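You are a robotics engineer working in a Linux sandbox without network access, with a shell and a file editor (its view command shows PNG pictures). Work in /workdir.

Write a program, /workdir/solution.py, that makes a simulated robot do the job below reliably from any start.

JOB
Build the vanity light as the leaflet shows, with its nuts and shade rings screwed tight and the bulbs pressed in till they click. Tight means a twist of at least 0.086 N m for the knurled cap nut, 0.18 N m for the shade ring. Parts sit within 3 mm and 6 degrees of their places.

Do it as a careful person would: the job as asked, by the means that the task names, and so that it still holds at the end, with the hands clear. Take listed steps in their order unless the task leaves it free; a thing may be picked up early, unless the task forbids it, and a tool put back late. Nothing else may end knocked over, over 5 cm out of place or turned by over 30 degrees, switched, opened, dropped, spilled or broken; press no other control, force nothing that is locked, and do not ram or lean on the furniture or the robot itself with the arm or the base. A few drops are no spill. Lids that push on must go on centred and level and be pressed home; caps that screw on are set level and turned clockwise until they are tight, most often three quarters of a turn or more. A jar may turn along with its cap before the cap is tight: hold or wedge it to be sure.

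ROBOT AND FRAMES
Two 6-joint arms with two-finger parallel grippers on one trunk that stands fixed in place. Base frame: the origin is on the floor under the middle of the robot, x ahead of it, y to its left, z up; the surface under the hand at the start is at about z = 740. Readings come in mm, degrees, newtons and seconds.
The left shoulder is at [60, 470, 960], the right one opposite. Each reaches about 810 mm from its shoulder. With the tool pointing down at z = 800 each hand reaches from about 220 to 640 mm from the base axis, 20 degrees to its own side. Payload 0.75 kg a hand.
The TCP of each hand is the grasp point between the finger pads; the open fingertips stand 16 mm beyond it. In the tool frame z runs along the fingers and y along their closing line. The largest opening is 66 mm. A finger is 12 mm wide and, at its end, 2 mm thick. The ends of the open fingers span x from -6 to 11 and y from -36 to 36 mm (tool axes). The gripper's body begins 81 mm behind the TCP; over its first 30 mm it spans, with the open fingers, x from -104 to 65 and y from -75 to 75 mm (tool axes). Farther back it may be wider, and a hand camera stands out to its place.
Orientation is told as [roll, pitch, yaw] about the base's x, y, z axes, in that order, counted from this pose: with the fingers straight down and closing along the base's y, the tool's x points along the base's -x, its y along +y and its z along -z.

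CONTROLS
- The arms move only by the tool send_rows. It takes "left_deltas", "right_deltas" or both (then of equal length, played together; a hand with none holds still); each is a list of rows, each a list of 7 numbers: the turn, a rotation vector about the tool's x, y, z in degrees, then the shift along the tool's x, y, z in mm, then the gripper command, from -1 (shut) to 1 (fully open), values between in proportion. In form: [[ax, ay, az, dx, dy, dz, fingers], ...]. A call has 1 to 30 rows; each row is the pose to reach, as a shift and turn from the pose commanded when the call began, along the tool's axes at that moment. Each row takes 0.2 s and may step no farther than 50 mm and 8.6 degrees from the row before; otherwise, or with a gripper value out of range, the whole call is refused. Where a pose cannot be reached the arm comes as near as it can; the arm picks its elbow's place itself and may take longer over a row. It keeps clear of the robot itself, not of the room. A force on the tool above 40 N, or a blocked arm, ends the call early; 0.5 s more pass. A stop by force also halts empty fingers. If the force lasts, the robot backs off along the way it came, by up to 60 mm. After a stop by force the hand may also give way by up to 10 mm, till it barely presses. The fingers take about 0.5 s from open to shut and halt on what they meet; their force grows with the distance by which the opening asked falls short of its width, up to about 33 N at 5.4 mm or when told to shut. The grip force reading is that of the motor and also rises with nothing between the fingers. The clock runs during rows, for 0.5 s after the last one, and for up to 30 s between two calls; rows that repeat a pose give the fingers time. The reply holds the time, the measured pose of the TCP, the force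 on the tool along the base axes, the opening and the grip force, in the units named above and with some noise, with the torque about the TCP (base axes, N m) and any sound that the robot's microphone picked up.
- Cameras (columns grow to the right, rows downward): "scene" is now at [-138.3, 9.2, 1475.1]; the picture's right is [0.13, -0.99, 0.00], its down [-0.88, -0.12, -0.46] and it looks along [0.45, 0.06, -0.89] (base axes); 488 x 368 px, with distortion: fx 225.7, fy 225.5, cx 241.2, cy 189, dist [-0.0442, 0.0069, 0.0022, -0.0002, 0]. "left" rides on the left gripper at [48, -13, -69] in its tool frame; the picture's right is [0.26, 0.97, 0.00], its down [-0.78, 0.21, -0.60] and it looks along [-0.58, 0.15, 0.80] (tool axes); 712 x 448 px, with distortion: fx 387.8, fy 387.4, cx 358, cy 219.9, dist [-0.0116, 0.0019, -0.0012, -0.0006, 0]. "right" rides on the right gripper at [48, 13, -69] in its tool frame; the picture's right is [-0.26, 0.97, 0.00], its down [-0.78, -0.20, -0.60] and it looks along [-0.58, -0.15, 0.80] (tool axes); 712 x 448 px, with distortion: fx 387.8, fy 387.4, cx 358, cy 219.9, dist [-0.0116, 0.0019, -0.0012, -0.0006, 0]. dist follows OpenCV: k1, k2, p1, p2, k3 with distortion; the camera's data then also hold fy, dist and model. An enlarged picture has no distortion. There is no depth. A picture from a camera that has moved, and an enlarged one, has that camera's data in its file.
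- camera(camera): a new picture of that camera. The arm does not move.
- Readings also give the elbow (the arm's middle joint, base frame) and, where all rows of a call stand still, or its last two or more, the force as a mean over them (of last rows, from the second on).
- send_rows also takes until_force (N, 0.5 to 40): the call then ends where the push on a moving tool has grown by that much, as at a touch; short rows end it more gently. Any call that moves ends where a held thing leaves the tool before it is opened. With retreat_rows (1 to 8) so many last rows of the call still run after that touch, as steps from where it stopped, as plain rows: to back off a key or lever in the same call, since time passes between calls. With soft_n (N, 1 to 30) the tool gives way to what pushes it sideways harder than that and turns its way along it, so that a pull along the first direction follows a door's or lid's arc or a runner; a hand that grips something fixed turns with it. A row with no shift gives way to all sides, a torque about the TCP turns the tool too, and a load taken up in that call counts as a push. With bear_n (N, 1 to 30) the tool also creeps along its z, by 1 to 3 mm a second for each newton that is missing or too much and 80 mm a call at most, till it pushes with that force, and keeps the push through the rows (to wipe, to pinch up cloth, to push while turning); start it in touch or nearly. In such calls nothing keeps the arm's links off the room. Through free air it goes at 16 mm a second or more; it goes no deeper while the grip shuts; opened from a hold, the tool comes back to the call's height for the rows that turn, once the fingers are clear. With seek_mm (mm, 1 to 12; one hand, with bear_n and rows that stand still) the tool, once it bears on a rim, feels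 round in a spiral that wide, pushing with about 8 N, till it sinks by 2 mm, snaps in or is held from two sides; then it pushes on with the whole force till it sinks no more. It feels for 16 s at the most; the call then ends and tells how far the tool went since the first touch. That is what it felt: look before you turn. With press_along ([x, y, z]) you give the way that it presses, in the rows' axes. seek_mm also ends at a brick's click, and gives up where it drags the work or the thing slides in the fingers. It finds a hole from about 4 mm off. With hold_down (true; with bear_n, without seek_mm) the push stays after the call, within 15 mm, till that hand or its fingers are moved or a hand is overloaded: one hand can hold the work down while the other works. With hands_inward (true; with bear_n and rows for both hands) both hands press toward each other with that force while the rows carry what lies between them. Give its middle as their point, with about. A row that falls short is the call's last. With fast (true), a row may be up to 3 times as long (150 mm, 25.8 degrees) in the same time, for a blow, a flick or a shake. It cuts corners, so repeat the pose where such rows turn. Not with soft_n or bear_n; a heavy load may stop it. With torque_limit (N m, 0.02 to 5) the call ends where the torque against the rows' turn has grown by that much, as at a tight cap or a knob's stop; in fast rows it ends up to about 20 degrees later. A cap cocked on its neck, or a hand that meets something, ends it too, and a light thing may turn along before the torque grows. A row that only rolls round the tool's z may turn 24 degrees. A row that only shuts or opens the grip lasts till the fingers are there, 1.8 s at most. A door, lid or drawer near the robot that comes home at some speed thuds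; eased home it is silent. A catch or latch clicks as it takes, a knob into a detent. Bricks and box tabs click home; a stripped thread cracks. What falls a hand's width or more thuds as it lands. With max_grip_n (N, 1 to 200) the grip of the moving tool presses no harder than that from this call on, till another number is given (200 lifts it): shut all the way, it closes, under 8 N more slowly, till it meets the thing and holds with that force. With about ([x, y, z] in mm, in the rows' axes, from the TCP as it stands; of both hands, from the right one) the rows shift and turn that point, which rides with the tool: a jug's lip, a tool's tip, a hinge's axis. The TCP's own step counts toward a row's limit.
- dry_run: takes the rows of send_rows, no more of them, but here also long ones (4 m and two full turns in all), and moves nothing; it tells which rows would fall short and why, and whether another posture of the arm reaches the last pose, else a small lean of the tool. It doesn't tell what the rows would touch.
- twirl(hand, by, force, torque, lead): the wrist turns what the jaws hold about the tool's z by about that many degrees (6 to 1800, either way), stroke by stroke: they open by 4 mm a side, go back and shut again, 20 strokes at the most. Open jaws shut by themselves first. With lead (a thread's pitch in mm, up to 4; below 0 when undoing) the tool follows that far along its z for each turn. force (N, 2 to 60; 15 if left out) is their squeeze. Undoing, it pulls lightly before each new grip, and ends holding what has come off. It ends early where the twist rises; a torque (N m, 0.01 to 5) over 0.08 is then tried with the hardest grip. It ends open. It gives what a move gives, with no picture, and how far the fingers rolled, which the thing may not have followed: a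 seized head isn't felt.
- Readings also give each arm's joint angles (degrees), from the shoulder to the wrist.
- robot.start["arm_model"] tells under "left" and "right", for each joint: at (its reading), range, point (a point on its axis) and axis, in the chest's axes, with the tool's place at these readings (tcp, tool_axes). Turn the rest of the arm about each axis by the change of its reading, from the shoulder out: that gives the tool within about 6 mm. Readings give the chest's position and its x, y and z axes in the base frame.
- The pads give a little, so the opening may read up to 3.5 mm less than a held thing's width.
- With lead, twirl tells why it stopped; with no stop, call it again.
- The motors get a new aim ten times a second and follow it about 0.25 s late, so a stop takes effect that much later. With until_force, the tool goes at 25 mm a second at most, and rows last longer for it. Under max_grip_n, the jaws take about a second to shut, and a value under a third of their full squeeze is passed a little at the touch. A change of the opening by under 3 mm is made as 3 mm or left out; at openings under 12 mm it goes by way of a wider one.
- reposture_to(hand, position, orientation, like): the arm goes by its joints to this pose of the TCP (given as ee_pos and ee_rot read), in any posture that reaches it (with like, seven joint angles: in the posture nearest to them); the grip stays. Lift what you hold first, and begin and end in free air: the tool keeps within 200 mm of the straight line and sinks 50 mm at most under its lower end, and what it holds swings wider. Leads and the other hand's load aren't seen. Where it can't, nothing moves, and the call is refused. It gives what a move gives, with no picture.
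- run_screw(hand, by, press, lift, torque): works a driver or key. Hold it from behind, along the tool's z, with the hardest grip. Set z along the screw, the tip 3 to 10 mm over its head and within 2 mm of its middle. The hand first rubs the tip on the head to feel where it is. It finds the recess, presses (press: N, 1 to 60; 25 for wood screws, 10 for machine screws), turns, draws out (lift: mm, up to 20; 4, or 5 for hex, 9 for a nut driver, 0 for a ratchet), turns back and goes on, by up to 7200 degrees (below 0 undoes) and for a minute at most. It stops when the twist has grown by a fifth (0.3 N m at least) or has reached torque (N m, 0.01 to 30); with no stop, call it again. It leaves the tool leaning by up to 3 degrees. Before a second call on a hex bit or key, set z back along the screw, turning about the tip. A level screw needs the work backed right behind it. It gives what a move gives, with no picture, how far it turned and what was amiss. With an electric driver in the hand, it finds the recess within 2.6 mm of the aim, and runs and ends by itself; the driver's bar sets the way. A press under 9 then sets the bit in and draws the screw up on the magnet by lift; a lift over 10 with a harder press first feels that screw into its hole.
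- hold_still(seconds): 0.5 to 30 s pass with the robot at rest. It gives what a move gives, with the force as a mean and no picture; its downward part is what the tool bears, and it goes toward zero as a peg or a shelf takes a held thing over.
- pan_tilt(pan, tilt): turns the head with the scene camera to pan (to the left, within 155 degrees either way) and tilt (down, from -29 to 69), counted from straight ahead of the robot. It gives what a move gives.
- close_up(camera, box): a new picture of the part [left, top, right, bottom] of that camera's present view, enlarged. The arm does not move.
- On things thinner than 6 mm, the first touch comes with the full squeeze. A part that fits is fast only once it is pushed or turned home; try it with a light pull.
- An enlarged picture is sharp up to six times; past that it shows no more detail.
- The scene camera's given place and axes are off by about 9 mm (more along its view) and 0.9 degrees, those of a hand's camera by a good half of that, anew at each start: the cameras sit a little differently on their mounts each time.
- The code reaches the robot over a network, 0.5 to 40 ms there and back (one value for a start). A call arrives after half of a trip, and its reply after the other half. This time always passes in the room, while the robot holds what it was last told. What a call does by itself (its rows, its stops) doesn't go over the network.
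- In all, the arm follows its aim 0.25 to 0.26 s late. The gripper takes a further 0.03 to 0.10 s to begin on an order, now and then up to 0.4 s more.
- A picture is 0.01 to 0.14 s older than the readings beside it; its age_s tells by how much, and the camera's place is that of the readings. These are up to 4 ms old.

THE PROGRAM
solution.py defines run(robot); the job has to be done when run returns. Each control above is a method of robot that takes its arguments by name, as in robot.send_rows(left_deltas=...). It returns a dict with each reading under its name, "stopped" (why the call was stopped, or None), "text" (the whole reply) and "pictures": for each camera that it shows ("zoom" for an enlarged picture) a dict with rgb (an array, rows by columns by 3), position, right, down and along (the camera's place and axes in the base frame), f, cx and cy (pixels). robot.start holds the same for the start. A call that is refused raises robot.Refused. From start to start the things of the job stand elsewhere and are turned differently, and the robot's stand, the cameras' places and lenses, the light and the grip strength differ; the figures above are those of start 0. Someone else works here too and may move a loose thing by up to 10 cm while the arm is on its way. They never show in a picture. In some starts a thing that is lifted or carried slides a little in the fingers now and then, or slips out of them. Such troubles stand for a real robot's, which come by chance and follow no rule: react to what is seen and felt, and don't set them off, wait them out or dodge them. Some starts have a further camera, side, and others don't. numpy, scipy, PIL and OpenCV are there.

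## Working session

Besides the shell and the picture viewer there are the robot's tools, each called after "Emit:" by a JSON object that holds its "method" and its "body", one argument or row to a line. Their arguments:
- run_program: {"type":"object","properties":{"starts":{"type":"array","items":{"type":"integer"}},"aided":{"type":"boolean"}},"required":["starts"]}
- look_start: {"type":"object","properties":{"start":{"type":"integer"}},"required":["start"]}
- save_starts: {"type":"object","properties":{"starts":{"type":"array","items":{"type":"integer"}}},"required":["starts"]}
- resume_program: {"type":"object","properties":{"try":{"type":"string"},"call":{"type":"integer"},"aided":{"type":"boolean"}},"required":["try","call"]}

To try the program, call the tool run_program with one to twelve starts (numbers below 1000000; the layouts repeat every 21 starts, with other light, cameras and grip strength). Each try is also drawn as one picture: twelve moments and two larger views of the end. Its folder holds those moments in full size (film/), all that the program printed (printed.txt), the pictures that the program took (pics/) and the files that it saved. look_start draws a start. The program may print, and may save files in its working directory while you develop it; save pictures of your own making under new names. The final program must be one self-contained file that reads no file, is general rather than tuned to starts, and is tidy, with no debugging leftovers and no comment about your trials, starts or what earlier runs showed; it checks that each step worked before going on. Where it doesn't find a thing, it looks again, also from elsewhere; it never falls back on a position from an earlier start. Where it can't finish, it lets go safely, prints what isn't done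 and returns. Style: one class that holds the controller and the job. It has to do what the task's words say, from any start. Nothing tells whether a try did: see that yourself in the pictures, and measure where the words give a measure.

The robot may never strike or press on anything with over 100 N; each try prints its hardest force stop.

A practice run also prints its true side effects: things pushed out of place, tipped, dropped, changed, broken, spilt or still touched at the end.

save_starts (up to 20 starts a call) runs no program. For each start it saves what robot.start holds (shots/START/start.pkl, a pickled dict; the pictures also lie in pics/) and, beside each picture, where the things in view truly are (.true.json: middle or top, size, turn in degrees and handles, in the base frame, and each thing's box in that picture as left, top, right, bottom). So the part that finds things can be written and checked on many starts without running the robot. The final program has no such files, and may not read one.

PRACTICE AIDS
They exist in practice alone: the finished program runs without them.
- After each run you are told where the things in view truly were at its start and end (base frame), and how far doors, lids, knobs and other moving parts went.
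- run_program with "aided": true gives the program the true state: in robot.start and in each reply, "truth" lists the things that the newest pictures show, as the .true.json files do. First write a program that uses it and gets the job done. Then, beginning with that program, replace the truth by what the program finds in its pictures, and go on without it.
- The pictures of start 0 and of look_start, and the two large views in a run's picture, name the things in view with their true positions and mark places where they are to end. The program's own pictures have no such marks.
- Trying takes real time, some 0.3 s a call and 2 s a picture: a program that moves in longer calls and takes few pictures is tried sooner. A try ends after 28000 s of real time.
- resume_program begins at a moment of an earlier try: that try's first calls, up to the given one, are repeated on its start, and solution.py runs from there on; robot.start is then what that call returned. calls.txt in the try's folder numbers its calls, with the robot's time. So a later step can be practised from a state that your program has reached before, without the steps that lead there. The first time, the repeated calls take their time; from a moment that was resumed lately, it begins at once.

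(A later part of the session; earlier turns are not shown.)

```bash
cd /workdir && cat src/survey.py src/plan.py
```

```text
    # ------------------------------------------------------------ finding the things

    def find_fixture(self, views):
        """Finds the fixture with no knowledge of its place, and calibrates the arms that see it."""
        guesses = [pose([x, y, MAT], spins(2, yaw)) for x in (430, 510) for y in range(-100, 501, 75) for yaw in (-0.06, 0, 0.06)]
        fits = [(self.fit_fixture(view, guesses, spread_of(25, 4), 45), view) for view in views]
        fits = sorted(((fit, view) for fit, view in fits if fit), key=lambda pair: -pair[0].score * min(1, pair[0].count / 300) ** 0.5)
        if not fits or fits[0][0].score < 0.5 or fits[0][0].count < 150:
            raise Hitch("the fixture was not found")
        fit, view = fits[0]
        self.fixture = self.mat = pose([*fit.T[:2, 3], MAT], spins(2, rotvec(fit.T)[2]))
        self.calibrate(view, fit)
        for _, view in fits[1:]:
            self.sight_fixture(self.placed(view), least=100)

    def past_mat(self, place):
        """How far a place lies beyond the mat's nearest edge (below zero on the mat), and the way out there."""
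        x, y, _ = carry(inverse(self.mat), place)
        (x0, x1), (y0, y1) = MAT_SIDES
        beyond = [x - x1, y - y1, x0 - x, y0 - y]
        return max(beyond), self.mat[:3, :3] @ spins(2, np.argmax(beyond) * math.pi / 2)[:, 0]

    def past_peg(self, place):
        """The level way to a place from the nearest of the gaskets' pegs."""
        return min(((place - carry(self.mat, T[:3, 3])) * [1, 1, 0] for shape, T in ON_MAT if shape is PEG), key=np.linalg.norm)

    def rests(self, kind, place, slack):
        """The ways in which a part may rest with its middle (a bulb's globe) within slack of a place."""
        beyond, out = self.past_mat(place)
        foot, shape = np.r_[place[:2], MAT if beyond < 0 else TABLE], SHAPES[kind]
        if kind == "bar":
            return [pose(foot, self.mat[:3, :3] @ spins(2, yaw)) for yaw in np.radians([0, -5, 5, -10, 10])]
        if kind == "bulb":
            return [lying(kind, foot, heading) for heading in np.arange(24) * math.pi / 12]
        poses, radius = [pose(foot)], shape.P[1, 0]
        aside = self.past_peg(place)
        if kind == "gasket" and np.linalg.norm(aside) < 40 + slack:
            leaning = [pose(foot + UP * z, turn(np.cross(UP, unit(aside)) * tilt)) for z, tilt in ((9.5, 0.4), (4.5, 0.2))]
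            return leaning + (poses if np.linalg.norm(aside) > 12 + slack else [pose(foot + UP * 8)])
        if kind == "nut":
            return poses + [lying(kind, foot, heading) for heading in np.arange(8) * math.pi / 4]
        if -6 - slack < beyond < radius + 6 + slack:
            tilt = math.atan2(MAT - TABLE, radius + np.clip(beyond, 0.2 * radius, 0.8 * radius))
            R = turn(np.cross(UP, out) * tilt)
            poses.append(pose([*(place - R @ shape.middle)[:2], TABLE + radius * math.sin(tilt)], R))
        return poses

    def in_the_way(self, parts):
        """The solids of the fixture, of the stands and of these parts."""
        return ([(shape, self.fixture @ T) for shape, T in FIXTURE] + [(shape, self.mat @ T) for shape, T in ON_MAT if shape is STAND]
                + [(SHAPES[part.kind], self.pose_of(part)) for part in parts])

    def open_ground(self, view, screens):
        """A copy of a view whose edge maps hold only what shows on the open table, and a mask of that."""
        maps = view_maps(view)
        uv = np.stack(np.meshgrid(*(np.arange(0, n, 4.0) for n in view.size)), -1)
        X = on_level(view, uv, MAT + 4).reshape(-1, 3)
        own = carry(inverse(self.mat), X)
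        free = inside(own, TABLE_SIDES) & ~inside(own, LEAFLET_SIDES) & (carry(inverse(view.T), X)[:, 2] > 0)
        for shape, T in screens + view.screens:
            free[free] = ~hides(shape, carry(inverse(T), X[free]), carry(inverse(T), view.T[:3, 3]))
        free = cv2.erode(cv2.resize(free.reshape(uv.shape[:2]).astype(np.uint8), maps.shape[:0:-1]), np.ones((3, 3), np.uint8)) > 0
        return Record(**{**vars(view), "maps": np.where(free, maps, np.float32(0.25)), "free": free})

    def glimpses(self, view, kind):
        """Where a view of the open ground may show a part of this kind: pairs of score and place."""
        shape, found, r = BALL if kind == "bulb" else SHAPES[kind], [], 44
        busy = cv2.boxFilter((view.maps.max(0) > 0.6).astype(np.float32), -1, (r + 8, r + 8), normalize=False)
        for v in range(r, view.size[1], 2 * r - 6):
            for u in range(r, view.size[0], 2 * r - 6):
                place = on_level(view, [u, v], MAT + 10)
                if busy[v // 2, u // 2] < 12 or not inside(carry(inverse(self.mat), place), TABLE_SIDES, 60):
                    continue
                poses = self.rests(kind, place, 1.4 * r * np.linalg.norm(place - view.T[:3, 3]) / view.f[0])
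                for T in poses[:1] if kind in ("nut", "bulb") else poses:
                    middle = carry(T, shape.middle)
                    edges = edges_of(view, [(shape, T)])
                    if len(edges.X) > (120 if kind == "bar" else 12):
                        found += [(score, on_level(view, project(view, middle) + shift, middle[2]))
                                  for score, shift in scored_shifts(view, edges, r, 2) if score > 0.45]
        return found

    def sightings(self, grounds, kind, screens):
        """The likeliest parts of a kind in views of the open ground, each judged by all views that show it."""
        glimpses = sorted(((score, place, view) for view in grounds for score, place in self.glimpses(view, kind)), key=lambda g: -g[0])
        tried, fits = [], []
        for _, place, view in glimpses:
            if len(tried) < 26 and sum(np.linalg.norm((place - other)[:2]) < 16 for other in tried) < 2:
                tried.append(place)
                fits.append(self.fit_part(view, kind, self.rests(kind, place, 10), self.spread_at_rest(kind, place), 8, screens))
        best = []
        for fit in sorted(fits, key=lambda fit: -fit.worth):
            if fit.worth > 0.45 and all(np.linalg.norm(fit.place - other.place) > 16 for other in best):
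                best.append(fit)
        for fit in best:
            spread, alike = self.spread_at_rest(kind, fit.place), [fit]
            for view in grounds:
                if view is not fit.view and len(edges_of(view, [(SHAPES[kind], fit.T)], screens + view.screens).X) > 0.3 * fit.count:
                    alike.append(self.fit_part(view, kind, [fit.T], spread, 15, screens, tries=2))
            mean = np.average([other.score for other in alike], weights=[other.share ** 2 + 1e-6 for other in alike])
            vars(fit).update(vars(max(alike, key=lambda other: other.worth)))
            fit.worth *= (mean / fit.score) ** (1.5 if kind == "bar" else 0.5)
        return best

    def missing(self, kind):
        return len(KINDS[kind].posts) - sum(part.kind == kind for part in self.parts)

    def take_stock(self, views, least):
        """Finds missing parts in views of the table, the larger ones first, if their worth is at least that."""
        for kinds in (("bar", "shade"), ("cup", "gasket", "ring"), ("bulb",), ("nut",)):
            screens, kinds = self.in_the_way(self.standing()), [kind for kind in kinds if self.missing(kind)]
            grounds = [self.open_ground(view, screens) for view in views if kinds and view.enlarged == (kinds == ["nut"])]
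            fits = [fit for kind in kinds for fit in self.sightings(grounds, kind, screens) if inside(carry(inverse(self.mat), fit.place), TABLE_SIDES)]
            for fit in fits:
                fit.worth *= 0.8 ** sum(kind == fit.kind and np.linalg.norm(place - fit.place) < 20 for kind, place in self.phantoms)
            for fit in sorted(fits, key=lambda fit: -fit.worth):
                apart = all(np.linalg.norm((carry(part.T, SHAPES[part.kind].middle) - fit.place)[:2])
                            > 0.6 * (min(SHAPES[part.kind].size, 40) + min(SHAPES[fit.kind].size, 40)) for part in self.parts if not part.slot)
                if apart and fit.worth > (0.5 if self.missing(fit.kind) else 0.62): self.note('  stock', fit.kind, fit.place.round(), '%.2f %.2f' % (fit.worth, fit.score), 'tilt %.0f' % degrees_between(fit.T[:3, 2], UP), '' if self.missing(fit.kind) else 'SPARE')  #dbg
                if self.missing(fit.kind) and fit.worth > least and apart:
                    self.parts.append(Record(kind=fit.kind, T=fit.T, slot=None, failed=[]))

    def forget(self, part):
        """Strikes off a part that is not where it was thought to be."""
        self.last_seen[part.kind] = self.pose_of(part)[:3, 3]
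        self.parts = [other for other in self.parts if other is not part]
        if part.slot:
            part.slot.part, part.slot.done = None, False

    def viewpoint(self, arm, place, twist=0.0):
        """A pose from which the hand's camera has a place and what is round it in view."""
        out = (place - arm.shoulder) * [1, 1, 0]
        position = arm.shoulder + unit(out) * np.clip(np.linalg.norm(out) - 100, 220, 490) + UP * 40
        return pose(position, spins(2, math.atan2(out[1], out[0]) + twist) @ DOWN)

    def nearest_arm(self, place):
        return min(self.arms, key=lambda arm: np.linalg.norm(place - arm.shoulder))

    def survey(self):
        """Both hands sweep the table with their cameras, to find the cameras' mounts, the fixture and the parts."""
        views, (x, z) = [], next(self.survey_lines)
        for ys in ((700, -340), (450, -200), (200, -80)):
            stops = [(arm, pose([x, y, z], spins(2, math.radians(-15 * arm.side)) @ DOWN)) for arm, y in zip(self.arms, ys)]
            if all(arm.sure for arm in self.arms):
                self.follow(*[(arm, self.straight(arm, T)) for arm, T in stops])
            for arm, T in stops:
                if not arm.sure:
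                    self.jump(arm, T)
            views += [self.snap(arm, box) for arm in self.arms for box in (None,) + TILES]
        whole = [view for view in views if not view.enlarged]
        for arm in self.arms:
            score = self.find_mount(arm, [view for view in whole if view.arm is arm])
            self.note('mount %.2f' % score)  #dbg
            if score < 0.45:
                raise Hitch("the fingers were not found in the hand's pictures")
        self.find_fixture([self.placed(view) for view in whole])
        for arm in self.arms:
            if not arm.error.any():
                self.look_at_fixture(arm)
        self.take_stock([self.placed(view) for view in views], 0.55)

    def look_at_fixture(self, arm):
        """Looks for the fixture from above, where it is expected and then all round, from one viewpoint after another."""
        points = [self.viewpoint(arm, carry(self.fixture, [0, y, 0]), twist) for y in (-140, 0, 140) for twist in (0, -0.6, 0.6)]
        for T in sorted(points, key=lambda T: self.blur(arm, T, self.fixture[:3, 3]))[:4]:
            self.fly(arm, T, None if arm.held else OPENING)
            view = self.snap(arm)
            if self.sight_fixture(view, least=80, score=0.5):
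                return
            guesses = [moved(self.fixture, [x, y, 0, 0, 0, yaw]) for x in (-70, 0, 70) for y in (-70, 0, 70) for yaw in np.arange(-3, 4) * 0.07]
            fit = self.fit_fixture(view, guesses, spread_of([25, 25, 5], [2, 2, 4]), 60)
            if fit and fit.score > 0.5 and fit.count > 120:
                return self.calibrate(view, fit)
        raise Hitch("the fixture was not found")

    def search(self, kind, near=None):
        """Looks for a missing part from one viewpoint after another, first near where it was last seen."""
        views, count = [], self.missing(kind)
        places = carry(self.mat, box_points((-110, 170), (-600, 600), (0, 0), 280))
        stops = [(place, 0) for place in sorted(places, key=lambda place: np.linalg.norm(place - (self.mat[:3, 3] if near is None else near)))]
        for place, twist in ([] if near is None else [(near, 0), (near, 0.7), (near, -0.7)]) + stops:
            arm = self.nearest_arm(place)
            self.note('SEARCH', kind, place, twist)  #dbg
            self.fly(arm, self.viewpoint(arm, place, twist), OPENING)
            fresh = [self.snap(arm, box) for box in (None,) + TILES * (kind == "nut")]
            self.sight_fixture(fresh[0], least=100)
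            views += fresh
            self.take_stock([self.placed(view) for view in fresh], 0.66)
            for slot in self.slots:
                if slot.kind == kind and not slot.part and self.missing(kind) == count and self.is_due(kind):
                    if max(self.sight_post(view, slot).worth for view in fresh) > 0.66:
                        self.parts.append(Record(kind=kind, T=None, slot=None, failed=[]))
                        self.mount(self.parts[-1], slot)
            if self.missing(kind) < count:
                return
        self.take_stock(views, 0.52)
        if self.missing(kind) == count:
            raise Hitch(f"a {kind} was not found")

    def is_due(self, kind):
        return kind == next(slot.kind for slot in self.slots if not slot.done)

    def spread_at_rest(self, kind, place, shift=10.0):
        """How far a resting part's pose may be from a guess."""
        edge = -15 < self.past_mat(place)[0] < 40 and kind != "bar"
        tilt = 7 if edge or kind == "bulb" else 1.5
        return spread_of([shift, shift, 4 if edge else 2.5], [tilt, tilt, 4 if kind == "bar" else 15])

    # ------------------------------------------------------------ planning

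    def standing(self, without=None):
        """The parts that are in no hand."""
        return [part for part in self.parts if part is not without and not any(arm.held and arm.held.part is part for arm in self.arms)]

    def relief(self, parts):
        """Height maps of the table with these parts: one with room for the fingers, one with room for the hand."""
        solids = self.in_the_way(parts) + [(shape, self.mat @ T) for shape, T in ON_MAT if shape is PEG]
        heights = np.full(MAP_SIZE, TABLE, np.float32)
        (front, back), width = LEAFLET_SIDES
        for (xs, ys), z in [(MAT_SIDES, MAT)] + [(((x, back), width), MAT + 1.8 * (x - front)) for x in range(front, back - 20, 8)]:
            corners = carry(self.mat, [(xs[i], ys[j], 0) for i, j in ((0, 0), (0, 1), (1, 1), (1, 0))])
            cv2.fillConvexPoly(heights, np.column_stack(cells(corners)[::-1]).astype(np.int32), z)
        (x0, y0), (x1, y1) = np.transpose(cells(np.transpose(TRUNK_SIDES)))
        heights[x0:x1, y0:y1] = TRUNK_TOP
        for shape, T in solids:
            if not hasattr(shape, "skin"):
                shape.skin = skin(shape, 3.5)
            X = carry(T, shape.skin)
            np.maximum.at(heights, cells(X), X[:, 2])
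        tight, wide = (cv2.dilate(heights, cv2.getStructuringElement(cv2.MORPH_ELLIPSE, (n, n))) for n in (5, 13))
        return Record(tight=tight, wide=wide)

    def effort(self, arm, poses, opening, ground):
        """How awkward it is for the arm to take the tool through poses (an array: steps, choices, 4, 4).
        The first step is where the work is done."""
        q, distance = self.joints(arm, poses)
        able = ((q > LIMITS[0]) & (q < LIMITS[1])).all((0, -1)) & (distance < REACH).all(0) & (np.ptp(q[..., 5], axis=0) < 1)
        q, distance, poses = q[0, able], distance[:, able], poses[:, able]
        touch = np.maximum(overlap(ground.tight, poses, finger_points(opening)), 0).max(0, initial=0)
        knock = np.maximum(overlap(ground.wide, poses, BODY) + 8, 0).max(0, initial=0)
        lean = np.degrees(np.arccos(np.clip(-poses[0, :, 2, 2], -1, 1)))
        cost = np.full(able.shape, np.inf)
        cost[able] = (np.maximum(distance[0] - 530, 0) ** 2 / 400 + np.maximum(distance.max(0) - 575, 0) / 6 + (lean / 28) ** 2
                      + np.maximum(0.6 - q[:, 4], 0) * 10 + 0.7 * abs(q[:, 3]) + 0.25 * abs(q[:, 5]) + np.maximum(abs(q[:, 5]) - 2.6, 0) * 10
                      + np.where(touch < 14, touch, 4 * touch) + 0.7 * knock + np.maximum(knock - 10, 0) * 3)
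        return cost

    def stances(self, arm, kind, P, grips, ground, rises=None):
        """For each grip, the cost of the best way to hold a part at P, and the part's pose spun for that way.
        The hand comes along its fingers; with rises, it also comes down from those heights."""
        angles = np.radians(np.arange(0, 360, 180 if kind == "bar" else 10))
        spun = np.array([P @ pose(R=R) for R in spins(2, angles)])
        T = (spun[:, None] @ np.array([grip.T for grip in grips])).reshape(-1, 4, 4)
        steps = [T, T @ pose([0, 0, -25]), T @ pose([0, 0, -STAND_OFF])] + [pose(UP * rise) @ T for rise in rises or ()]
        cost = self.effort(arm, np.array(steps), grips[0].opening, ground).reshape(len(angles), -1)
        return cost.min(0), spun[cost.argmin(0)]

    def slot_options(self, arm, kind, grips, ground):
        spec, options = KINDS[kind], []
        tilt = pose(R=spins(1, math.radians(spec.tilt)))
        for slot in self.slots:
            if slot.kind == kind and slot.part is None:
                cost, poses = self.stances(arm, kind, self.fixture @ pose([0, slot.y, spec.rest]),
                                           [regrip(grip, tilt @ grip.T) for grip in grips], ground, [spec.entry - spec.rest + 25])
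                options.append(Record(cost=1.3 * cost, poses=poses @ tilt, slot=slot))
        return options

    def resting_places(self, kind, arms, ground, lie=False):
        """Free places within reach of these arms, as poses of a part that stands or lies there."""
        X, room = [], []
        for sides, level in [(MAT_SIDES, MAT)] + [(BESIDE_MAT, TABLE)] * (kind == "bulb"):
            X.append(carry(self.mat, box_points(*sides, (level - MAT,) * 2, 12)))
            room.append(cv2.distanceTransform((abs(ground.tight - level) < 2).astype(np.uint8), cv2.DIST_L2, 5)[cells(X[-1])] * CELL)
        X, room = np.concatenate(X), np.concatenate(room) - {"bulb": 45, "bar": 100}.get(kind, SHAPES[kind].size)
        if kind == "bulb":
            room = np.minimum(room, (carry(inverse(self.mat), X)[:, 0] - TABLE_SIDES[0][0] - 90) / 2)
        far = np.array([np.linalg.norm((X - arm.shoulder)[:, :2], axis=1) for arm in arms])
        cost = (np.maximum(abs(far - 400) - 90, 0) ** 2).sum(0) / 2000 + np.maximum(30 - room, 0) / 4 + 1e3 * (room < 6)
        places = []
        while len(places) < (2 if lie else 4) and cost.min() < 100:
            places.append(X[np.argmin(cost)])
            cost[np.linalg.norm(X - places[-1], axis=1) < 50] = np.inf
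        if lie:
            return [lying(kind, place, heading) for place in places for heading in np.arange(8) * math.pi / 4]
        return [pose(place, self.mat) for place in places]

    def relay_options(self, arm, kind, grips, ground):
        """Places where the arm can put a part down so that it, or the other arm, takes it from there to a slot."""
        options, own = [], KINDS[kind].grips
        lie = kind == "bulb" or min(lean_of(grip.T) for grip in grips) > 74
        tips = np.array([pose() if lie else tipped(kind, grip) for grip in grips])
        grips = [regrip(grip, tip @ grip.T) for tip, grip in zip(tips, grips)]
        for taker in self.arms:
            onward = np.min([option.cost for option in self.slot_options(taker, kind, own, ground)], 0) + [g.cost for g in own]
            useful = [grip for grip, cost in zip(own, onward) if cost < 40]
            for P in self.resting_places(kind, (arm, taker), ground, lie) if useful else ():
                then = (self.stances(taker, kind, P, useful, ground)[0] + onward[onward < 40]).min()
                if then < 60:
                    cost, poses = self.stances(arm, kind, P, grips, ground, [30])
                    options.append(Record(cost=cost + then + RELAY_COST, poses=poses @ tips, slot=None))
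        return options

    def cheapest(self, arm, part, grips, before, early, beat=np.inf):
        """The best grip and goal, given what each grip has cost before: a slot, or else a place on the way.
        A part that is taken early goes to a place that stays in reach when the shades are on."""
        ground = self.relief(self.standing(part) + (SHADES_ON if early else []))
        chosen = np.flatnonzero(before < before.min() + 20)
        grips, before = [grips[k] for k in chosen], before[chosen]
        options = [] if early or grips[0].squashes else self.slot_options(arm, part.kind, grips, ground)
        if before.min() + RELAY_COST + 2 < min([beat] + [(option.cost + before).min() for option in options]):
            options += self.relay_options(arm, part.kind, grips, ground)
        if not options:
            return Record(cost=np.inf)
        option = min(options, key=lambda option: (option.cost + before).min())
        k = np.argmin(option.cost + before)
        return Record(cost=option.cost[k] + before[k], grip=chosen[k], goal=option.poses[k], slot=option.slot)

    def grips_for(self, part):
        threaded = part.kind == "gasket" and (part.T[2, 3] > MAT + 25 or np.linalg.norm(self.past_peg(part.T[:3, 3])) < 46)
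        return RIM_GRIPS if threaded else KINDS[part.kind].grips

    def grip_costs(self, arm, part, ground):
        grips = self.grips_for(part)
        cost, poses = self.stances(arm, part.kind, part.T, grips, ground)
        return cost + [grip.cost + 3 * part.failed.count(k) + 2 * len(part.failed) for k, grip in enumerate(grips)], poses

    def plan_pick(self, parts, early):
        """Which of these parts to take next, with which arm and how."""
        choices, best = [], Record(cost=np.inf)
        for part in parts:
            ground = self.relief(self.standing(part))
            choices += [(arm, part, *self.grip_costs(arm, part, ground)) for arm in self.arms]
        for arm, part, cost, poses in sorted(choices, key=lambda choice: choice[2].min()):
            if cost.min() < best.cost:
                way = self.cheapest(arm, part, self.grips_for(part), cost, early, best.cost)
                if way.cost < best.cost:
                    best = Record(cost=way.cost, arm=arm, part=part, grip=way.grip, P=poses[way.grip], way=way)
        return best

    def shut_in(self):
        """The loose rings that would be much harder to take once the shades are on."""
        rings = []
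        for ring in self.loose("ring"):
            others = [part for part in self.standing(ring) if part.kind != "shade"]
            now, later = (min(self.grip_costs(arm, ring, self.relief(parts))[0].min() for arm in self.arms)
                          for parts in (self.standing(ring), others + SHADES_ON))
            if later > now + RELAY_COST:
                rings.append(ring)
        return rings

    def perched(self):
        """The bulbs whose globes lie so near the mat's edge that they may roll off it."""
        return [bulb for bulb in self.loose("bulb") if not bulb.failed and -28 < self.past_mat(carry(bulb.T, UP * GLOBE))[0] < 8]

    def loose(self, kind):
        return [part for part in self.parts if part.kind == kind and not part.slot]

    def blur(self, arm, T, point):
        """How far off a point of the fixture may be after a look from the tool pose T."""
        marks, trust, _ = self.landmarks()
        screens = [(SHAPES[part.kind], self.pose_of(part)) for part in self.standing() if not part.slot or part.kind in ("bar", "cup")]
        screens += [(solid, T) for solid in finger_screens(arm.gap)]
        if arm.held:
            screens.append((SHAPES[arm.held.part.kind], T @ arm.held.T))
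        view = Record(**{**vars(arm.lens), "T": T @ arm.mount})
        edges = edges_of(view, [(shape, self.fixture @ P) for shape, P in marks], screens, 10)
        rows = normal_rows(view, edges, point)
        doubt = np.linalg.inv(rows.T * trust[edges.owner] @ rows / 8 + np.linalg.inv(spread_of(2, 0.5)))
        return math.sqrt(doubt[0, 0] + doubt[1, 1])

    def lookout(self, arm, hover, slot):
        """A pose near the one over a post, from which the post's place can be told best."""
        post, ground = carry(self.fixture, [0, slot.y, KINDS[slot.kind].entry]), self.relief(self.standing())
        sideways = [np.zeros(3)] + [spins(2, k * math.pi / 4)[:, 0] * way for way in (45, 90) for k in range(8)]
        best = (np.inf, shifted(hover, UP * 30))
        for shift in [side + UP * rise for side in sideways for rise in (25, 55)]:
            way = np.array([shifted(hover, shift * [t, t, 1]) for t in (1, 0.5, 0)])
            cost = self.effort(arm, way[:, None], arm.gap, ground)[0] / 30 + np.linalg.norm(shift) / 250
            if cost < best[0] and overlap(ground.tight, way @ arm.held.T, skin(SHAPES[slot.kind], 12)).max() < -10:
                best = min(best, (cost + self.blur(arm, way[0], post), way[0]), key=lambda pair: pair[0])
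        return best[1]

    def over_post(self, slot, height):
        """An arm, and a pose for it with the fingertips at that height of a post and the last joint's axis
        through the post there, as upright as the reach allows."""
        point = carry(self.fixture, [0, slot.y, height])
        arm = self.nearest_arm(point)
        bearing = math.atan2(*(point - arm.shoulder)[1::-1])
        for lean in np.radians(np.arange(0, 25, 0.5)):
            T = pose(point, spins(2, bearing) @ spins(1, -lean) @ DOWN) @ pose([0, 0, -FINGERTIP]) @ moved(pose(), arm.error[12:])
            if self.joints(arm, T)[1] < 590:
                return arm, T
        raise Hitch("the fixture is out of reach")
```

```bash
cd /workdir && cat nt.sh; W=150 ./nt.sh 024_start67 60 240 | head -230
```

```text
#!/bin/bash
# nt.sh run [from] [to]: compact notes
awk -v a=${2:-29} -v b=${3:-99999} '/^\[/{n=substr($1,2)+0} n>=a&&n<=b&&/^\[/' /workdir/runs/$1/notes.txt | grep -v 'KEPT\|  stock' | sed 's/  */ /g; s/\[ /[/g; s/ \]/]/g' | cut -c1-${W:-170}
[60 75.3] fixture hidden
[60 75.3] part 0.85 0.85 n60 [-1.18 4.79 1.51] axis [-0.01 0. 1.] z 750.7
[61 76.6] settle [-0.53 0.18 0.75 -0.2 -0. 0.]
[62 77.5] gap 16.5 high -1.1
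[63 78.9] DELIVER nut cost 4.1 -70.0 lean 35 d 550 q456 [6. 31. -9.]
[65 81.6] load 0.81 n52 [-0.15 -0.11 0.33 0.04 1.09 -0.03] at [5.6 -0.12 19.12] gap 16.5
[65 81.6] calib 0.62 n246 chi 2 [-4.06 1.2 1.24 -0.24 0.08 0.03] fixture [-0.62 0.04 -0.04]
[66 83.2] settle [1.69 3.07 4.14 0.44 -0.11 0.04]
[67 83.9] settle [-0.28 0.02 3.84 -0.29 0.44 -0.1]
[68 84.8] lower to 42.0: 43.7 [0.85 -70.09] [-5.3, -7.6, 1.6]
[73 92.5] calib 0.78 n162 chi 5 [-0.58 -2.04 0.13 0.27 -0.35 0.39] fixture [-0.45 -0.84 0.19]
[73 92.5] POST nut -70.0 left lean 0 d 550 q456 [-2. 72. -160.]
[74 93.8] settle [0.15 0.02 -0.66 0.1 0.07 -0.07]
[75 95.1] grip 17.2 [-0.81 1.32 48.52] twist 0.020 turned 0
[76 98.6] grip 17.2 [-1.81 0.49 48.32] twist 0.039 turned 294
[78 104.0] grip 16.5 [-0.77 1.26 46.05] twist 0.050 turned 294
[79 107.5] grip 16.5 [-1.7 0.64 45.73] twist 0.009 turned 588
[81 112.8] grip 17.2 [-1.1 1.28 46.93] twist 0.011 turned 588
[82 115.9] grip 17.2 [-1.9 0.34 46.53] twist -0.001 turned 882
[84 121.0] grip 16.5 [-1.4 1.25 46.34] twist 0.029 turned 882
[85 124.5] grip 16.5 [-1.97 0.65 46.14] twist 0.030 turned 1175
[87 129.3] grip 17.2 [-1.19 1.1 45.34] twist -0.018 turned 1175
[88 132.4] grip 17.2 [-1.88 0.61 45.14] twist 0.011 turned 1469
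[90 137.8] grip 16.5 [-0.88 0.37 46.14] twist 0.051 turned 1469
[91 141.1] grip 16.5 [-1.44 0.28 46.01] twist 0.051 turned 1762
[93 146.7] grip 17.2 [-0.9 -0.09 46.34] twist -0.011 turned 1762
[94 149.8] grip 17.2 [-1.2 0.71 46.63] twist 0.061 turned 2056
[96 154.9] grip 16.5 [-0.61 -1.72 48.82] twist 0.019 turned 2056
[97 158.5] STOPPED send_rows stopped in row 12 (left hand): the torque grew by the amount asked; the commanded pose is now the measured one
[97 158.5] grip 16.5 [-4.56 -0.28 47.71] twist -0.012 turned 2164
[99 160.9] UNSURE [0.03 1.17 0.64 -0.07 -0.02 0.]
[100 161.9] UNSURE [-0.04 1.43 0. -0.13 0.18 0.3]
[103 163.7] calib 0.78 n294 chi 3 [-1.95 0.11 -0.12 0.32 0.35 -0.1] fixture [-1.21 0.24 -0.17]
[103 163.7] POST nut -70.0 left lean 0 d 553 q456 [-2. 72. -25.]
[104 164.9] settle [1.05 0.38 0.14 -0.04 -0.1 0.44]
[105 165.6] settle [1.04 -0.24 2.23 -0.13 -0.07 0.55]
[106 166.4] settle [-0.36 -0.39 3.57 -0.09 0.34 0.67]
[107 167.5] grip 16.8 [4.07 -1.42 39.49] twist -0.019 turned 2164
[109 169.9] HITCH the nut is not tight yet
[111 172.0] calib 0.76 n163 chi 2 [0.22 0.5 -0.54 0.23 -0.41 0.18] fixture [0.15 0.4 0.24]
[111 172.0] POST nut -70.0 left lean 0 d 549 q456 [-2. 71. -160.]
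[112 173.5] settle [-0.17 -1.41 1.33 -0.2 0.02 -0.21]
[113 174.2] settle [0.82 -0.59 3.36 -0.07 -0.25 -0.41]
[114 174.9] settle [0.82 -0.49 3.56 -0.06 -0.25 -0.51]
[115 176.4] grip 17.0 [-1.06 1.3 39.25] twist 0.040 turned 2164
[117 178.9] HITCH the fingers missed the nut on its post
[119 179.9] calib 0.75 n164 chi 1 [-0.32 -0.03 -0.17 0.14 -0.25 -0.12] fixture [-0.11 -0.04 -0.05]
[119 179.9] POST nut -70.0 left lean 0 d 549 q456 [-2. 71. -160.]
[120 181.1] settle [2.01 0.56 0.46 -0.15 -0.12 0.04]
[121 181.8] settle [0.68 -0.66 2. -0.36 0.32 0.26]
[122 182.6] settle [0.05 -0.33 3.08 -0.31 0.46 0.27]
[123 183.9] grip 17.0 [-0.81 1.03 39.23] twist 0.002 turned 2164
[125 186.4] HITCH the fingers missed the nut on its post
[127 187.3] calib 0.78 n172 chi 0 [-0.38 -0.35 0.32 0.09 0.04 -0.16] fixture [-0.19 -0.24 -0.12]
[127 187.3] POST nut -70.0 left lean 0 d 549 q456 [-2. 71. -160.]
[128 188.6] settle [0.2 0.38 0.27 0.1 0.01 0.41]
[129 189.9] grip 17.2 [-0.65 1.28 42.55] twist -0.020 turned 2164
[130 191.4] STOPPED send_rows stopped in row 4 (left hand): the torque grew by the amount asked; the commanded pose is now the measured one
[130 191.4] grip 16.8 [0.08 1.42 43.24] twist -0.110 turned 2224
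[132 193.8] UNSURE [0.14 1.4 0.17 0.1 0.15 0.4]
[133 195.6] UNSURE [-0.05 1.34 0.23 0.16 -0.07 1.25]
[136 197.4] calib 0.79 n288 chi 3 [-0.14 -0.34 -0.16 0.34 0.31 -0.06] fixture [0.29 -0.42 -0.1]
[136 197.4] POST nut -70.0 left lean 0 d 553 q456 [-2. 72. -25.]
[137 198.6] settle [0.6 -0.01 -1.07 -0.18 0.18 -0.04]
[138 199.7] grip 17.0 [3.59 -1.37 43.31] twist 0.009 turned 2224
[139 200.4] grip 17.0 [3.48 -1.62 43.41] twist 0.140 turned 2224
[140 201.2] grip 17.0 [3.34 -1.89 43.31] twist 0.200 turned 2224
[141 201.9] grip 17.0 [3.07 -2.03 43.4] twist 0.099 turned 2224
[142 202.6] grip 16.8 [2.71 -2.09 43.09] twist 0.119 turned 2224
[143 203.3] grip 16.5 [2.47 -2.35 43.11] twist 0.099 turned 2224
[144 204.0] grip 16.5 [2.3 -2.49 43.19] twist 0.140 turned 2224
[145 204.7] grip 16.5 [2.13 -2.75 43.19] twist 0.199 turned 2224
[146 205.4] grip 16.5 [2.06 -3.17 43.68] twist 0.170 turned 2224
[148 207.9] PICK nut right cost 34.5 grip 44 [629.6 -58.93 749.97] lean 37 d 579 q456 [-10. 32. -128.] to [331.67 -14.27]
[150 212.9] UNSURE [0.1 0.22 0.99 0.66 -0.92 0.13]
[153 214.7] fixture hidden
[153 214.7] part 0.76 0.76 n73 [0.67 0.91 1.36] axis [1. 0.01 0.] z 751.3
[154 216.0] settle [-1.52 0.28 -3.87 0.01 0.3 0.08]
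[155 216.8] settle [-1.69 0.17 -3.86 -0.01 0.2 0.08]
[156 217.5] settle [-1.37 0.36 -3.85 0.26 0.25 -0.28]
[157 218.2] settle [-1.37 0.29 -3.94 0.16 0.16 -0.03]
[158 219.1] gap 15.8 high 3.2
[159 220.4] DELIVER nut cost 19.1 [331.67 -14.27] lean 32 d 466 q456 [46. 38. 109.]
[161 224.9] load 0.82 n69 [-0.14 0.31 1.81 -0.06 -1.55 0.11] at [-5.85 0.3 12.78] gap 15.8
[161 224.9] fixture hidden
[162 226.2] put down [2.31 -0.11 1. 0.21 -0.17 0.02]
[164 228.8] PICK nut left cost 8.8 grip 9 [333.98 -14.38 757.85] lean 49 d 443 q456 [-86. 38. 112.] to 70.0
[167 233.7] calib 0.89 n194 chi 3 [0.62 -0.5 -2.08 0.07 -0.25 0.14] fixture [-0.25 -0.82 0.18]
[167 233.7] part 0.86 0.86 n58 [-2.44 9.8 1.8] axis [0. -1. -0.02] z 759.6
[167 233.7] PICK nut right cost 14.0 grip 31 [331.54 -4.58 759.65] lean 31 d 464 q456 [44. 38. 110.] to [320.11 54.86]
[170 239.1] fixture hidden
[170 239.1] part 0.78 0.78 n71 [1.33 -9.69 -1.51] axis [-0. 1. 0.03] z 758.1
[170 239.1] PICK nut left cost 8.3 grip 7 [332.87 -14.28 758.14] lean 53 d 418 q456 [-109. 36. 141.] to 70.0
[173 244.3] calib 0.77 n228 chi 19 [2.75 -0.53 -3.26 -1.28 -0.55 -1.19] fixture [1.16 0.04 0.05]
[173 244.3] part 0.85 0.85 n57 [-1.04 9.65 1.12] axis [0.02 -1. -0.01] z 759.3
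[173 244.3] PICK nut right cost 13.8 grip 30 [331.83 -4.63 759.26] lean 30 d 472 q456 [41. 40. -68.] to [320.09 55.06]
[176 249.7] calib 0.72 n218 chi 5 [-0.9 2.45 0.76 0.33 0.46 -0.73] fixture [-0.26 -0.02 -0.35]
[176 249.7] part 0.81 0.81 n66 [1.05 -11.93 -1.25] axis [-0. 1. 0.02] z 758.0
[176 249.7] HITCH the nut is out of reach
[176 249.7] PICK nut left cost 10.5 grip 9 [332.88 -16.56 758.02] lean 47 d 446 q456 [-84. 38. 109.] to 70.0
[179 255.1] calib 0.90 n179 chi 2 [0.26 0.22 -1.6 -0.01 -0.2 0.03] fixture [-0.17 -0.02 0.04]
[179 255.1] part 0.86 0.86 n60 [-1.89 13.5 2.34] axis [0. -1. -0.02] z 760.4
[179 255.1] PICK nut right cost 16.0 grip 32 [330.99 -3.07 760.35] lean 27 d 480 q456 [36. 42. -61.] to [320.03 114.57]
[182 260.6] calib 0.71 n227 chi 1 [0.54 1.79 0.18 0.11 0.28 -0.17] fixture [0.09 0.21 -0.03]
[182 260.6] part 0.85 0.85 n61 [1.9 -0.8 -1.26] axis [0. -1. -0.04] z 759.1
[183 262.0] settle [0.25 -1.17 -0.22 0.01 0.36 -0.01]
[184 262.9] gap 16.0 high 0.7
[185 264.3] DELIVER nut cost 11.2 [320.02 114.61] lean 41 d 531 q456 [50. 34. 102.]
[187 267.1] load 0.73 n52 [-0.31 0.05 0.18 0.26 0.76 0.59] at [-1.54 0.02 15.8] gap 16.0
[187 267.1] fixture hidden
[188 268.4] put down [1. 2.41 3.15 0.53 -0.18 0.01]
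[190 271.2] PICK nut left cost 2.1 grip 0 [321.02 117.02 749.] lean 0 d 441 q456 [-2. 49. -1.] to 70.0
[193 276.2] calib 0.69 n172 chi 1 [-0.13 1.27 -0.07 -0.22 -0.33 -0.38] fixture [0.06 0.1 -0.02]
[193 276.2] part 0.54 0.56 n57 [5.87 0.57 -3.75] axis [-0.02 0.01 1.] z 745.2
[194 277.7] settle [0.47 -0.19 -1.04 0.17 0.07 0.39]
[195 278.6] gap 16.2 high -0.0
[196 279.9] DELIVER nut cost 0.0 70.0 lean 0 d 463 q456 [-2. 57. -1.]
[198 281.5] load 0.63 n59 [-5.05 0.33 -1.41 -0.8 -24.87 -0.2] at [-2.23 0.33 19.55] gap 16.2
[198 281.5] HITCH the nut lies otherwise in the fingers
[198 281.5] DELIVER nut cost 1.4 70.0 lean 25 d 535 q456 [10. 89. 31.]
[200 283.0] load 0.66 n67 [-0.22 0.08 0.08 -0.12 -0.73 -0.05] at [-2.45 0.42 19.63] gap 16.2
[200 283.0] calib 0.73 n269 chi 4 [-0.5 -0.1 1.47 0.2 0.22 0.13] fixture [-0.3 -0.3 0.07]
[201 284.4] settle [2.99 -3.6 2.59 -0.45 -0.6 -0.12]
[202 285.1] settle [-0.16 0.5 4.97 0.39 0.39 0.36]
[203 285.8] settle [0.04 0.49 1.07 0.39 0.4 0.25]
[204 286.9] lower to 42.0: 41.4 [0.86 68.67] [-7.3, 6.1, 1.4]
[208 292.9] calib 0.78 n183 chi 1 [-0.09 0.85 -0.32 -0.18 0.02 -0.1] fixture [-0.11 0.49 -0.02]
[208 292.9] POST nut 70.0 left lean 0 d 462 q456 [-2. 57. -160.]
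[209 294.2] settle [-1.81 0.55 -1.42 0.1 0.11 0.]
[210 294.9] settle [2.27 -0.88 0.58 -0.32 -0.96 -0.43]
[211 295.6] settle [0.98 -1.26 1.24 -0.42 -0.67 -0.32]
[212 296.4] settle [0.45 -0.56 2.22 -0.09 -0.43 -0.4]
[213 298.6] grip 4.2 [-1.53 2.15 45.72] twist 0.022 turned 0
[215 301.1] HITCH the fingers missed the nut on its post
[217 302.0] calib 0.78 n193 chi 0 [-0.08 0.58 0.14 -0.11 -0.03 0.06] fixture [-0.1 0.51 0.02]
[217 302.0] POST nut 70.0 left lean 0 d 462 q456 [-2. 57. -160.]
[218 303.2] settle [-0.45 -0.09 0.74 0.21 -0.06 0.16]
[219 305.0] grip 4.2 [-1.27 1.47 46.21] twist -0.042 turned 0
[221 307.4] HITCH the fingers missed the nut on its post
[223 308.3] calib 0.79 n196 chi 0 [-0.1 -0.11 0.23 -0.1 -0.03 0.04] fixture [-0.14 -0.12 0.01]
[223 308.3] POST nut 70.0 left lean 0 d 461 q456 [-2. 57. -160.]
[224 309.6] settle [0.03 0.01 -0.7 0.14 0.01 -0.06]
[225 311.3] grip 4.0 [-1.21 1.98 48.36] twist -0.029 turned 0
[227 313.8] HITCH the fingers missed the nut on its post
[229 314.7] calib 0.78 n187 chi 0 [-0.17 -0.09 0.24 -0.15 0. -0.] fixture [-0.28 -0.12 -0.04]
[229 314.7] POST nut 70.0 left lean 0 d 461 q456 [-2. 57. -160.]
[230 315.9] settle [-0.47 0.17 0.66 0.03 -0.05 0.23]
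[231 317.9] grip 4.0 [-0.48 1.18 47.11] twist 0.000 turned 0
[233 320.3] FORGET nut [443.39 218.83 792.]
[233 320.3] TRUE [452.0, 202.0, 796.0] tilt 87 est-true [-8.6 16.8 6.]
[233 320.3] HITCH the fingers missed the nut on its post
[233 320.3] SEARCH nut [443.39 218.83 792.] 0
[238 322.8] calib 0.81 n308 chi 1 [0.95 -0.15 0.77 -0.04 0.02 0.11] fixture [0.71 0.19 0.09]
[238 322.8] seat 0.40 0.40 n28 [0.03 -0.47 38.92] tilt 1.0 want 38.0
[238 322.8] TRUE [452.0, 202.0, 796.0] tilt 87 est-true [-7.9 16.7 1.9]
[238 322.8] seat 0.22 0.27 n32 [-3.6 -3.68 33.18] tilt 1.1 want 38.0
[238 322.8] TRUE [452.0, 202.0, 796.0] tilt 87 est-true [-11.8 13.2 -3.8]
[238 322.8] seat 0.00 0.00 n0 [0. 0. 38.] tilt 0.0 want 38.0
[238 322.8] TRUE [452.0, 202.0, 796.0] tilt 87 est-true [-8. 17. 1.]
[238 322.8] seat 0.00 0.00 n0 [0. 0. 38.] tilt 0.0 want 38.0
[238 322.8] TRUE [452.0, 202.0, 796.0] tilt 87 est-true [-8. 17. 1.]
[238 322.8] SEARCH nut [443.39 218.83 792.] 0.7
```

```bash
cd /workdir && cat rp.py lg.py tr.py harness.py d1.py | head -190; ls runs/024_start67 | head -30; ls runs/024_start67/pics | head -80 | tr '\n' ' '
```

```text
"""dev: replay of logged runs with lib.py"""
import pickle,json,glob,os,sys,time
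from lib import *
from PIL import Image
np.set_printoptions(precision=2,suppress=True,linewidth=200)
D6=np.array([1,1,1,57.3,57.3,57.3])
def fill(r): return {**r,'pictures':{c:{**p,'rgb':np.array(Image.open(p['file']).convert('RGB'))} for c,p in r['pictures'].items()}}
class Replay:
    class Refused(Exception): pass
    def __init__(self,run):
        self.run=run; s,self.log=pickle.load(open(f'/workdir/runs/{run}/log.pkl','rb')); self.n=0
        files=sorted(glob.glob(f'/workdir/runs/{run}/pics/*.png'),key=lambda f:int(os.path.basename(f).split('_')[0]))
        for c,p in s['pictures'].items(): p['file']=[f for f in files if f.endswith(f'_{c}.png')][0]
        files=[f for f in files if f not in [p['file'] for p in s['pictures'].values()]]
        self.start=fill(s)
        for l in self.log:
            for c,p in l[2]['pictures'].items():
                while not files[0].endswith(f'_{c}.png'): files.pop(0)
                p['file']=files.pop(0)
    def __getattr__(self,name):
        def call(**k):
            n,kk,r,st=self.log[self.n]; self.n+=1
            assert n==name,(self.n,n,name)
            return fill(r)
        return call
def views(run):
    """job and all views of a run, by call number"""
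    R=Replay(run); job=VanityLight(R); V={}
    for i,(n,k,r,st) in enumerate(R.log):
        if 'time_s' in r: job.take_readings(r)
        if n in('camera','close_up') and k['camera'] in('left','right'):
            R.n=i; arm=job.arms[k['camera']=='right']; V[i+1]=job.snap(arm,k.get('box')); V[i+1].zoom=n=='close_up'; V[i+1].n=i+1
    T={}
    for r in [R.start]+[l[2] for l in R.log]:
        for t in r.get('truth',[]): T[(t['name'],tuple(np.round(np.array(t['centre'])/4)))]=t
    return job,V,list(T.values())
def fixture_of(truth):
    g=np.mean([t['centre'] for t in truth if 'gasket' in t['name']],0); return pose([g[0]-130,g[1]-125,749])
def draw(view,solids,screens=(),scale=1,col=(0,255,0),img=None,spacing=4):
    if img is None: img=cv2.resize(view.rgb,None,fx=scale,fy=scale,interpolation=cv2.INTER_CUBIC)
    if solids:
        e=edges_of(view,solids,list(screens)+getattr(view,'screens',[]),spacing)
        for u in e.uv:
            p=np.round((u+0.5)*scale-0.5).astype(int); cv2.circle(img,tuple(map(int,p)),1 if scale>1.5 else 0,col,-1)
    return img
def crop(view,img,X,size,scale=1):
    u=((project(view,np.array(X,float))+.5)*scale).astype(int); p=np.pad(img,((size,size),(size,size),(0,0))); u=np.clip(u,0,np.array(img.shape[1::-1]))
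    return p[u[1]+size//2:u[1]+size//2+size,u[0]+size//2:u[0]+size//2+size]
def save(img,name='/workdir/m1.png'): Image.fromarray(img).save(name)
def grid(imgs,cols):
    h=max(i.shape[0] for i in imgs);w=max(i.shape[1] for i in imgs);rows=(len(imgs)+cols-1)//cols
    M=np.zeros((rows*h,cols*w,3),np.uint8)
    for k,i in enumerate(imgs): M[k//cols*h:k//cols*h+i.shape[0],k%cols*w:k%cols*w+i.shape[1]]=i
    return M
def state(run,n,cls=None):
    """the job as it was after call n, with a robot that replays the log from there"""
    R=Replay(run); R.n=n; cls=cls or VanityLight; job=cls.__new__(cls); vars(job).update(pickle.load(open(f'/workdir/runs/{run}/state_{n}.pkl','rb'))); job.robot=R; job.reply=R.log[n-1][2]; job.note=print
    return job
def view_at(job,n):
    """the view of call n (1-based)"""
    R=job.robot
    for l in R.log[:n]:
        if 'time_s' in l[2]: last=l[2]
    job.take_readings(last); R.n=n-1; k=R.log[n-1][1]; return job.snap(job.arms[k['camera']=='right'],k.get('box'))
"""lg.py run from to [arm]: log listing"""
import pickle,sys,numpy as np
np.set_printoptions(precision=2,suppress=True,linewidth=220)
s,log=pickle.load(open(f'runs/{sys.argv[1]}/log.pkl','rb')); a=sys.argv[4] if len(sys.argv)>4 else 'left'
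base=int(open(f'runs/{sys.argv[1]}/notes.txt').readline().split()[0][1:]) if 'RESUME=' in open(f'runs/{sys.argv[1]}/solution.py').read() else 0
for i,(n,k,r,st) in enumerate(log,1+base):
    if int(sys.argv[2])<=i<=int(sys.argv[3]) and 'time_s' in r:
        rows=k.get(a+'_deltas'); q=np.delete(r[a+'_joint angles'],2)
        print(i,r['time_s'],len(rows) if rows else n,np.array(rows[-1]).round(1) if rows else '',r[a+'_ee_pos'],r[a+'_ee_rot'],'q',q,'g',r[a+'_finger_gap'],r[a+'_grasp_force'],'F',r[a+'_force'],r[a+'_ft_torque'],(r['stopped'] or '')[:12])
"""tr.py run from to name x y: truth track of the thing nearest (x,y), with the tool's roll"""
import pickle,sys,numpy as np
s,log=pickle.load(open(f'runs/{sys.argv[1]}/log.pkl','rb')); p=np.array(list(map(float,sys.argv[5:7]))); out=[]
base=int(open(f'runs/{sys.argv[1]}/notes.txt').readline().split()[0][1:]) if 'RESUME=' in open(f'runs/{sys.argv[1]}/solution.py').read() else 0
for i,(n,k,r,st) in enumerate(log,1+base):
    L=[t for t in r.get('truth',[]) if sys.argv[4] in t['name']]
    if int(sys.argv[2])<=i<=int(sys.argv[3]) and L:
        t=min(L,key=lambda t:np.linalg.norm(p-t['centre'][:2])); out.append('%d: %s y%.0f t%d|%s'%(i,','.join('%.0f'%v for v in t['centre']),t['yaw'],t['tilt'],r.get('left_ee_rot',[0,0,''])[2]))
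print('  '.join(out))
import os, pickle, time, traceback
class Logged:
    """dev only: logs all calls (pictures without pixels: they lie in pics/)"""
    def __init__(self, robot):
        self.r=robot; self.start=robot.start; self.Refused=robot.Refused; self.log=[]; self.job=None; self.notes=open('notes.txt','w'); self.t=robot.start.get('time_s',0); self.n=0; self.t0=time.time()
    def strip(self,r): return {**r,'pictures':{c:{a:b for a,b in p.items() if a!='rgb'} for c,p in r['pictures'].items()}}
    def note(self,*a): print(f'[{self.n} {self.t:.1f}]',*a,file=self.notes,flush=True)
    def __getattr__(self,n):
        f=getattr(self.r,n)
        def call(**k):
            try: r=f(**k)
            except self.Refused as e: self.note('REFUSED',n,e); raise
            self.t=r.get('time_s',self.t); self.n+=1
            st={a.name:dict(aim=None if a.aim is None else a.aim.copy(),way=a.way.copy(),lead=a.lead.copy(),asked=getattr(a,'asked',None),before=a.q.copy()) for a in self.job.arms} if self.job else None
            self.log.append((n,k,self.strip(r),st))
            if r.get('truth'): self.truth=r['truth']
            if r['stopped']: self.note('STOPPED',n,r['stopped'])
            for line in r['text'].split('\n'):
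                if n not in('camera','close_up') and not line.startswith(('time_s','left_','right_','chest','head pan','left joints','right joints','stops so far','stopped in')) and line.strip(): self.note('   >',n,line[:400])
            return r
        return call
    def save(self): pickle.dump((self.strip(self.start),self.log),open('log.pkl','wb')); self.note('real seconds',round(time.time()-self.t0))
    def keep(self):
        pickle.dump({k:v for k,v in vars(self.job).items() if k not in('robot','note','reply','survey_lines')},open(f'state_{self.n}.pkl','wb')); self.note('KEPT',self.n)
def run(robot):
    np.set_printoptions(precision=2,suppress=True,linewidth=200)
    r=Logged(robot)
    if 'RESUME' in globals():
        job=Dev.__new__(Dev); job.robot=r; r.n=RESUME[1]
        if os.path.exists(f'/workdir/runs/{RESUME[0]}/state_{r.n}.pkl'):
            vars(job).update(pickle.load(open(f'/workdir/runs/{RESUME[0]}/state_{r.n}.pkl','rb'))); job.reply=robot.start
    else: job=Dev(r)
    r.job=job; job.note=r.note
    try: job.main()
    except Exception:
        r.note(traceback.format_exc()); print(traceback.format_exc()[-300:])
    finally: r.save()
NAMES={'bar':'cover bar','nut':'cap nut','cup':'socket cup','gasket':'gasket','shade':'dish','ring':'shade ring','bulb':'bulb'}
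class Dev(VanityLight):
    def told(self,arm,T):
        q,d=self.joints(arm,T); return 'lean %.0f d %.0f q456 %s'%(degrees_between(T[:3,2],-UP),d,np.degrees(q[3:]).round())
    def advance(self,kind):
        self.robot.keep(); super().advance(kind)
    def true(self,kind,T):
        c=carry(T,SHAPES[kind].middle); L=[t for t in self.robot.__dict__.get('truth',[]) if NAMES[kind] in t['name']]
        if L:
            t=min(L,key=lambda t:np.linalg.norm(c-t['centre'])); self.note('      TRUE',t['centre'],'tilt',t['tilt'],'est-true',(c-t['centre']).round(1))
    def sight_post(self,view,slot):
        fit=super().sight_post(view,slot); self.true(slot.kind,fit.T); return fit
    def forget(self,part):
        self.note('FORGET',part.kind,self.pose_of(part)[:3,3]); self.true(part.kind,self.pose_of(part)); super().forget(part)
    def main(self): self.work()
calls.txt
film
film.png
log.pkl
notes.txt
pics
printed.txt
solution.py
state_109.pkl
state_117.pkl
state_125.pkl
state_132.pkl
state_148.pkl
state_159.pkl
state_164.pkl
state_176.pkl
state_185.pkl
state_190.pkl
state_196.pkl
state_198.pkl
state_206.pkl
state_215.pkl
state_221.pkl
state_227.pkl
state_233.pkl
state_30.pkl
state_311.pkl
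state_36.pkl
state_380.pkl
state_41.pkl
000_left.json 000_left.png 000_right.json 000_right.png 000_scene.json 000_scene.png 006_left.json 006_left.png 007_zoom.json 007_zoom.png 008_zoom.json 008_zoom.png 009_zoom.json 009_zoom.png 010_right.json 010_right.png 011_zoom.json 011_zoom.png 012_zoom.json 012_zoom.png 013_zoom.json 013_zoom.png 015_left.json 015_left.png 016_zoom.json 016_zoom.png 017_zoom.json 017_zoom.png 018_zoom.json 018_zoom.png 019_right.json 019_right.png 020_zoom.json 020_zoom.png 021_zoom.json 021_zoom.png 022_zoom.json 022_zoom.png 024_left.json 024_left.png 025_zoom.json 025_zoom.png 026_zoom.json 026_zoom.png 027_zoom.json 027_zoom.png 028_right.json 028_right.png 029_zoom.json 029_zoom.png 030_zoom.json 030_zoom.png 031_zoom.json 031_zoom.png 035_left.json 035_left.png 041_left.json 041_left.png 047_left.json 047_left.png 053_left.json 053_left.png 068_right.json 068_right.png 074_right.json 074_right.png 084_left.json 084_left.png 123_left.json 123_left.png 132_left.json 132_left.png 140_left.json 140_left.png 149_left.json 149_left.png 159_left.json 159_left.png 178_right.json 178_right.png 
```

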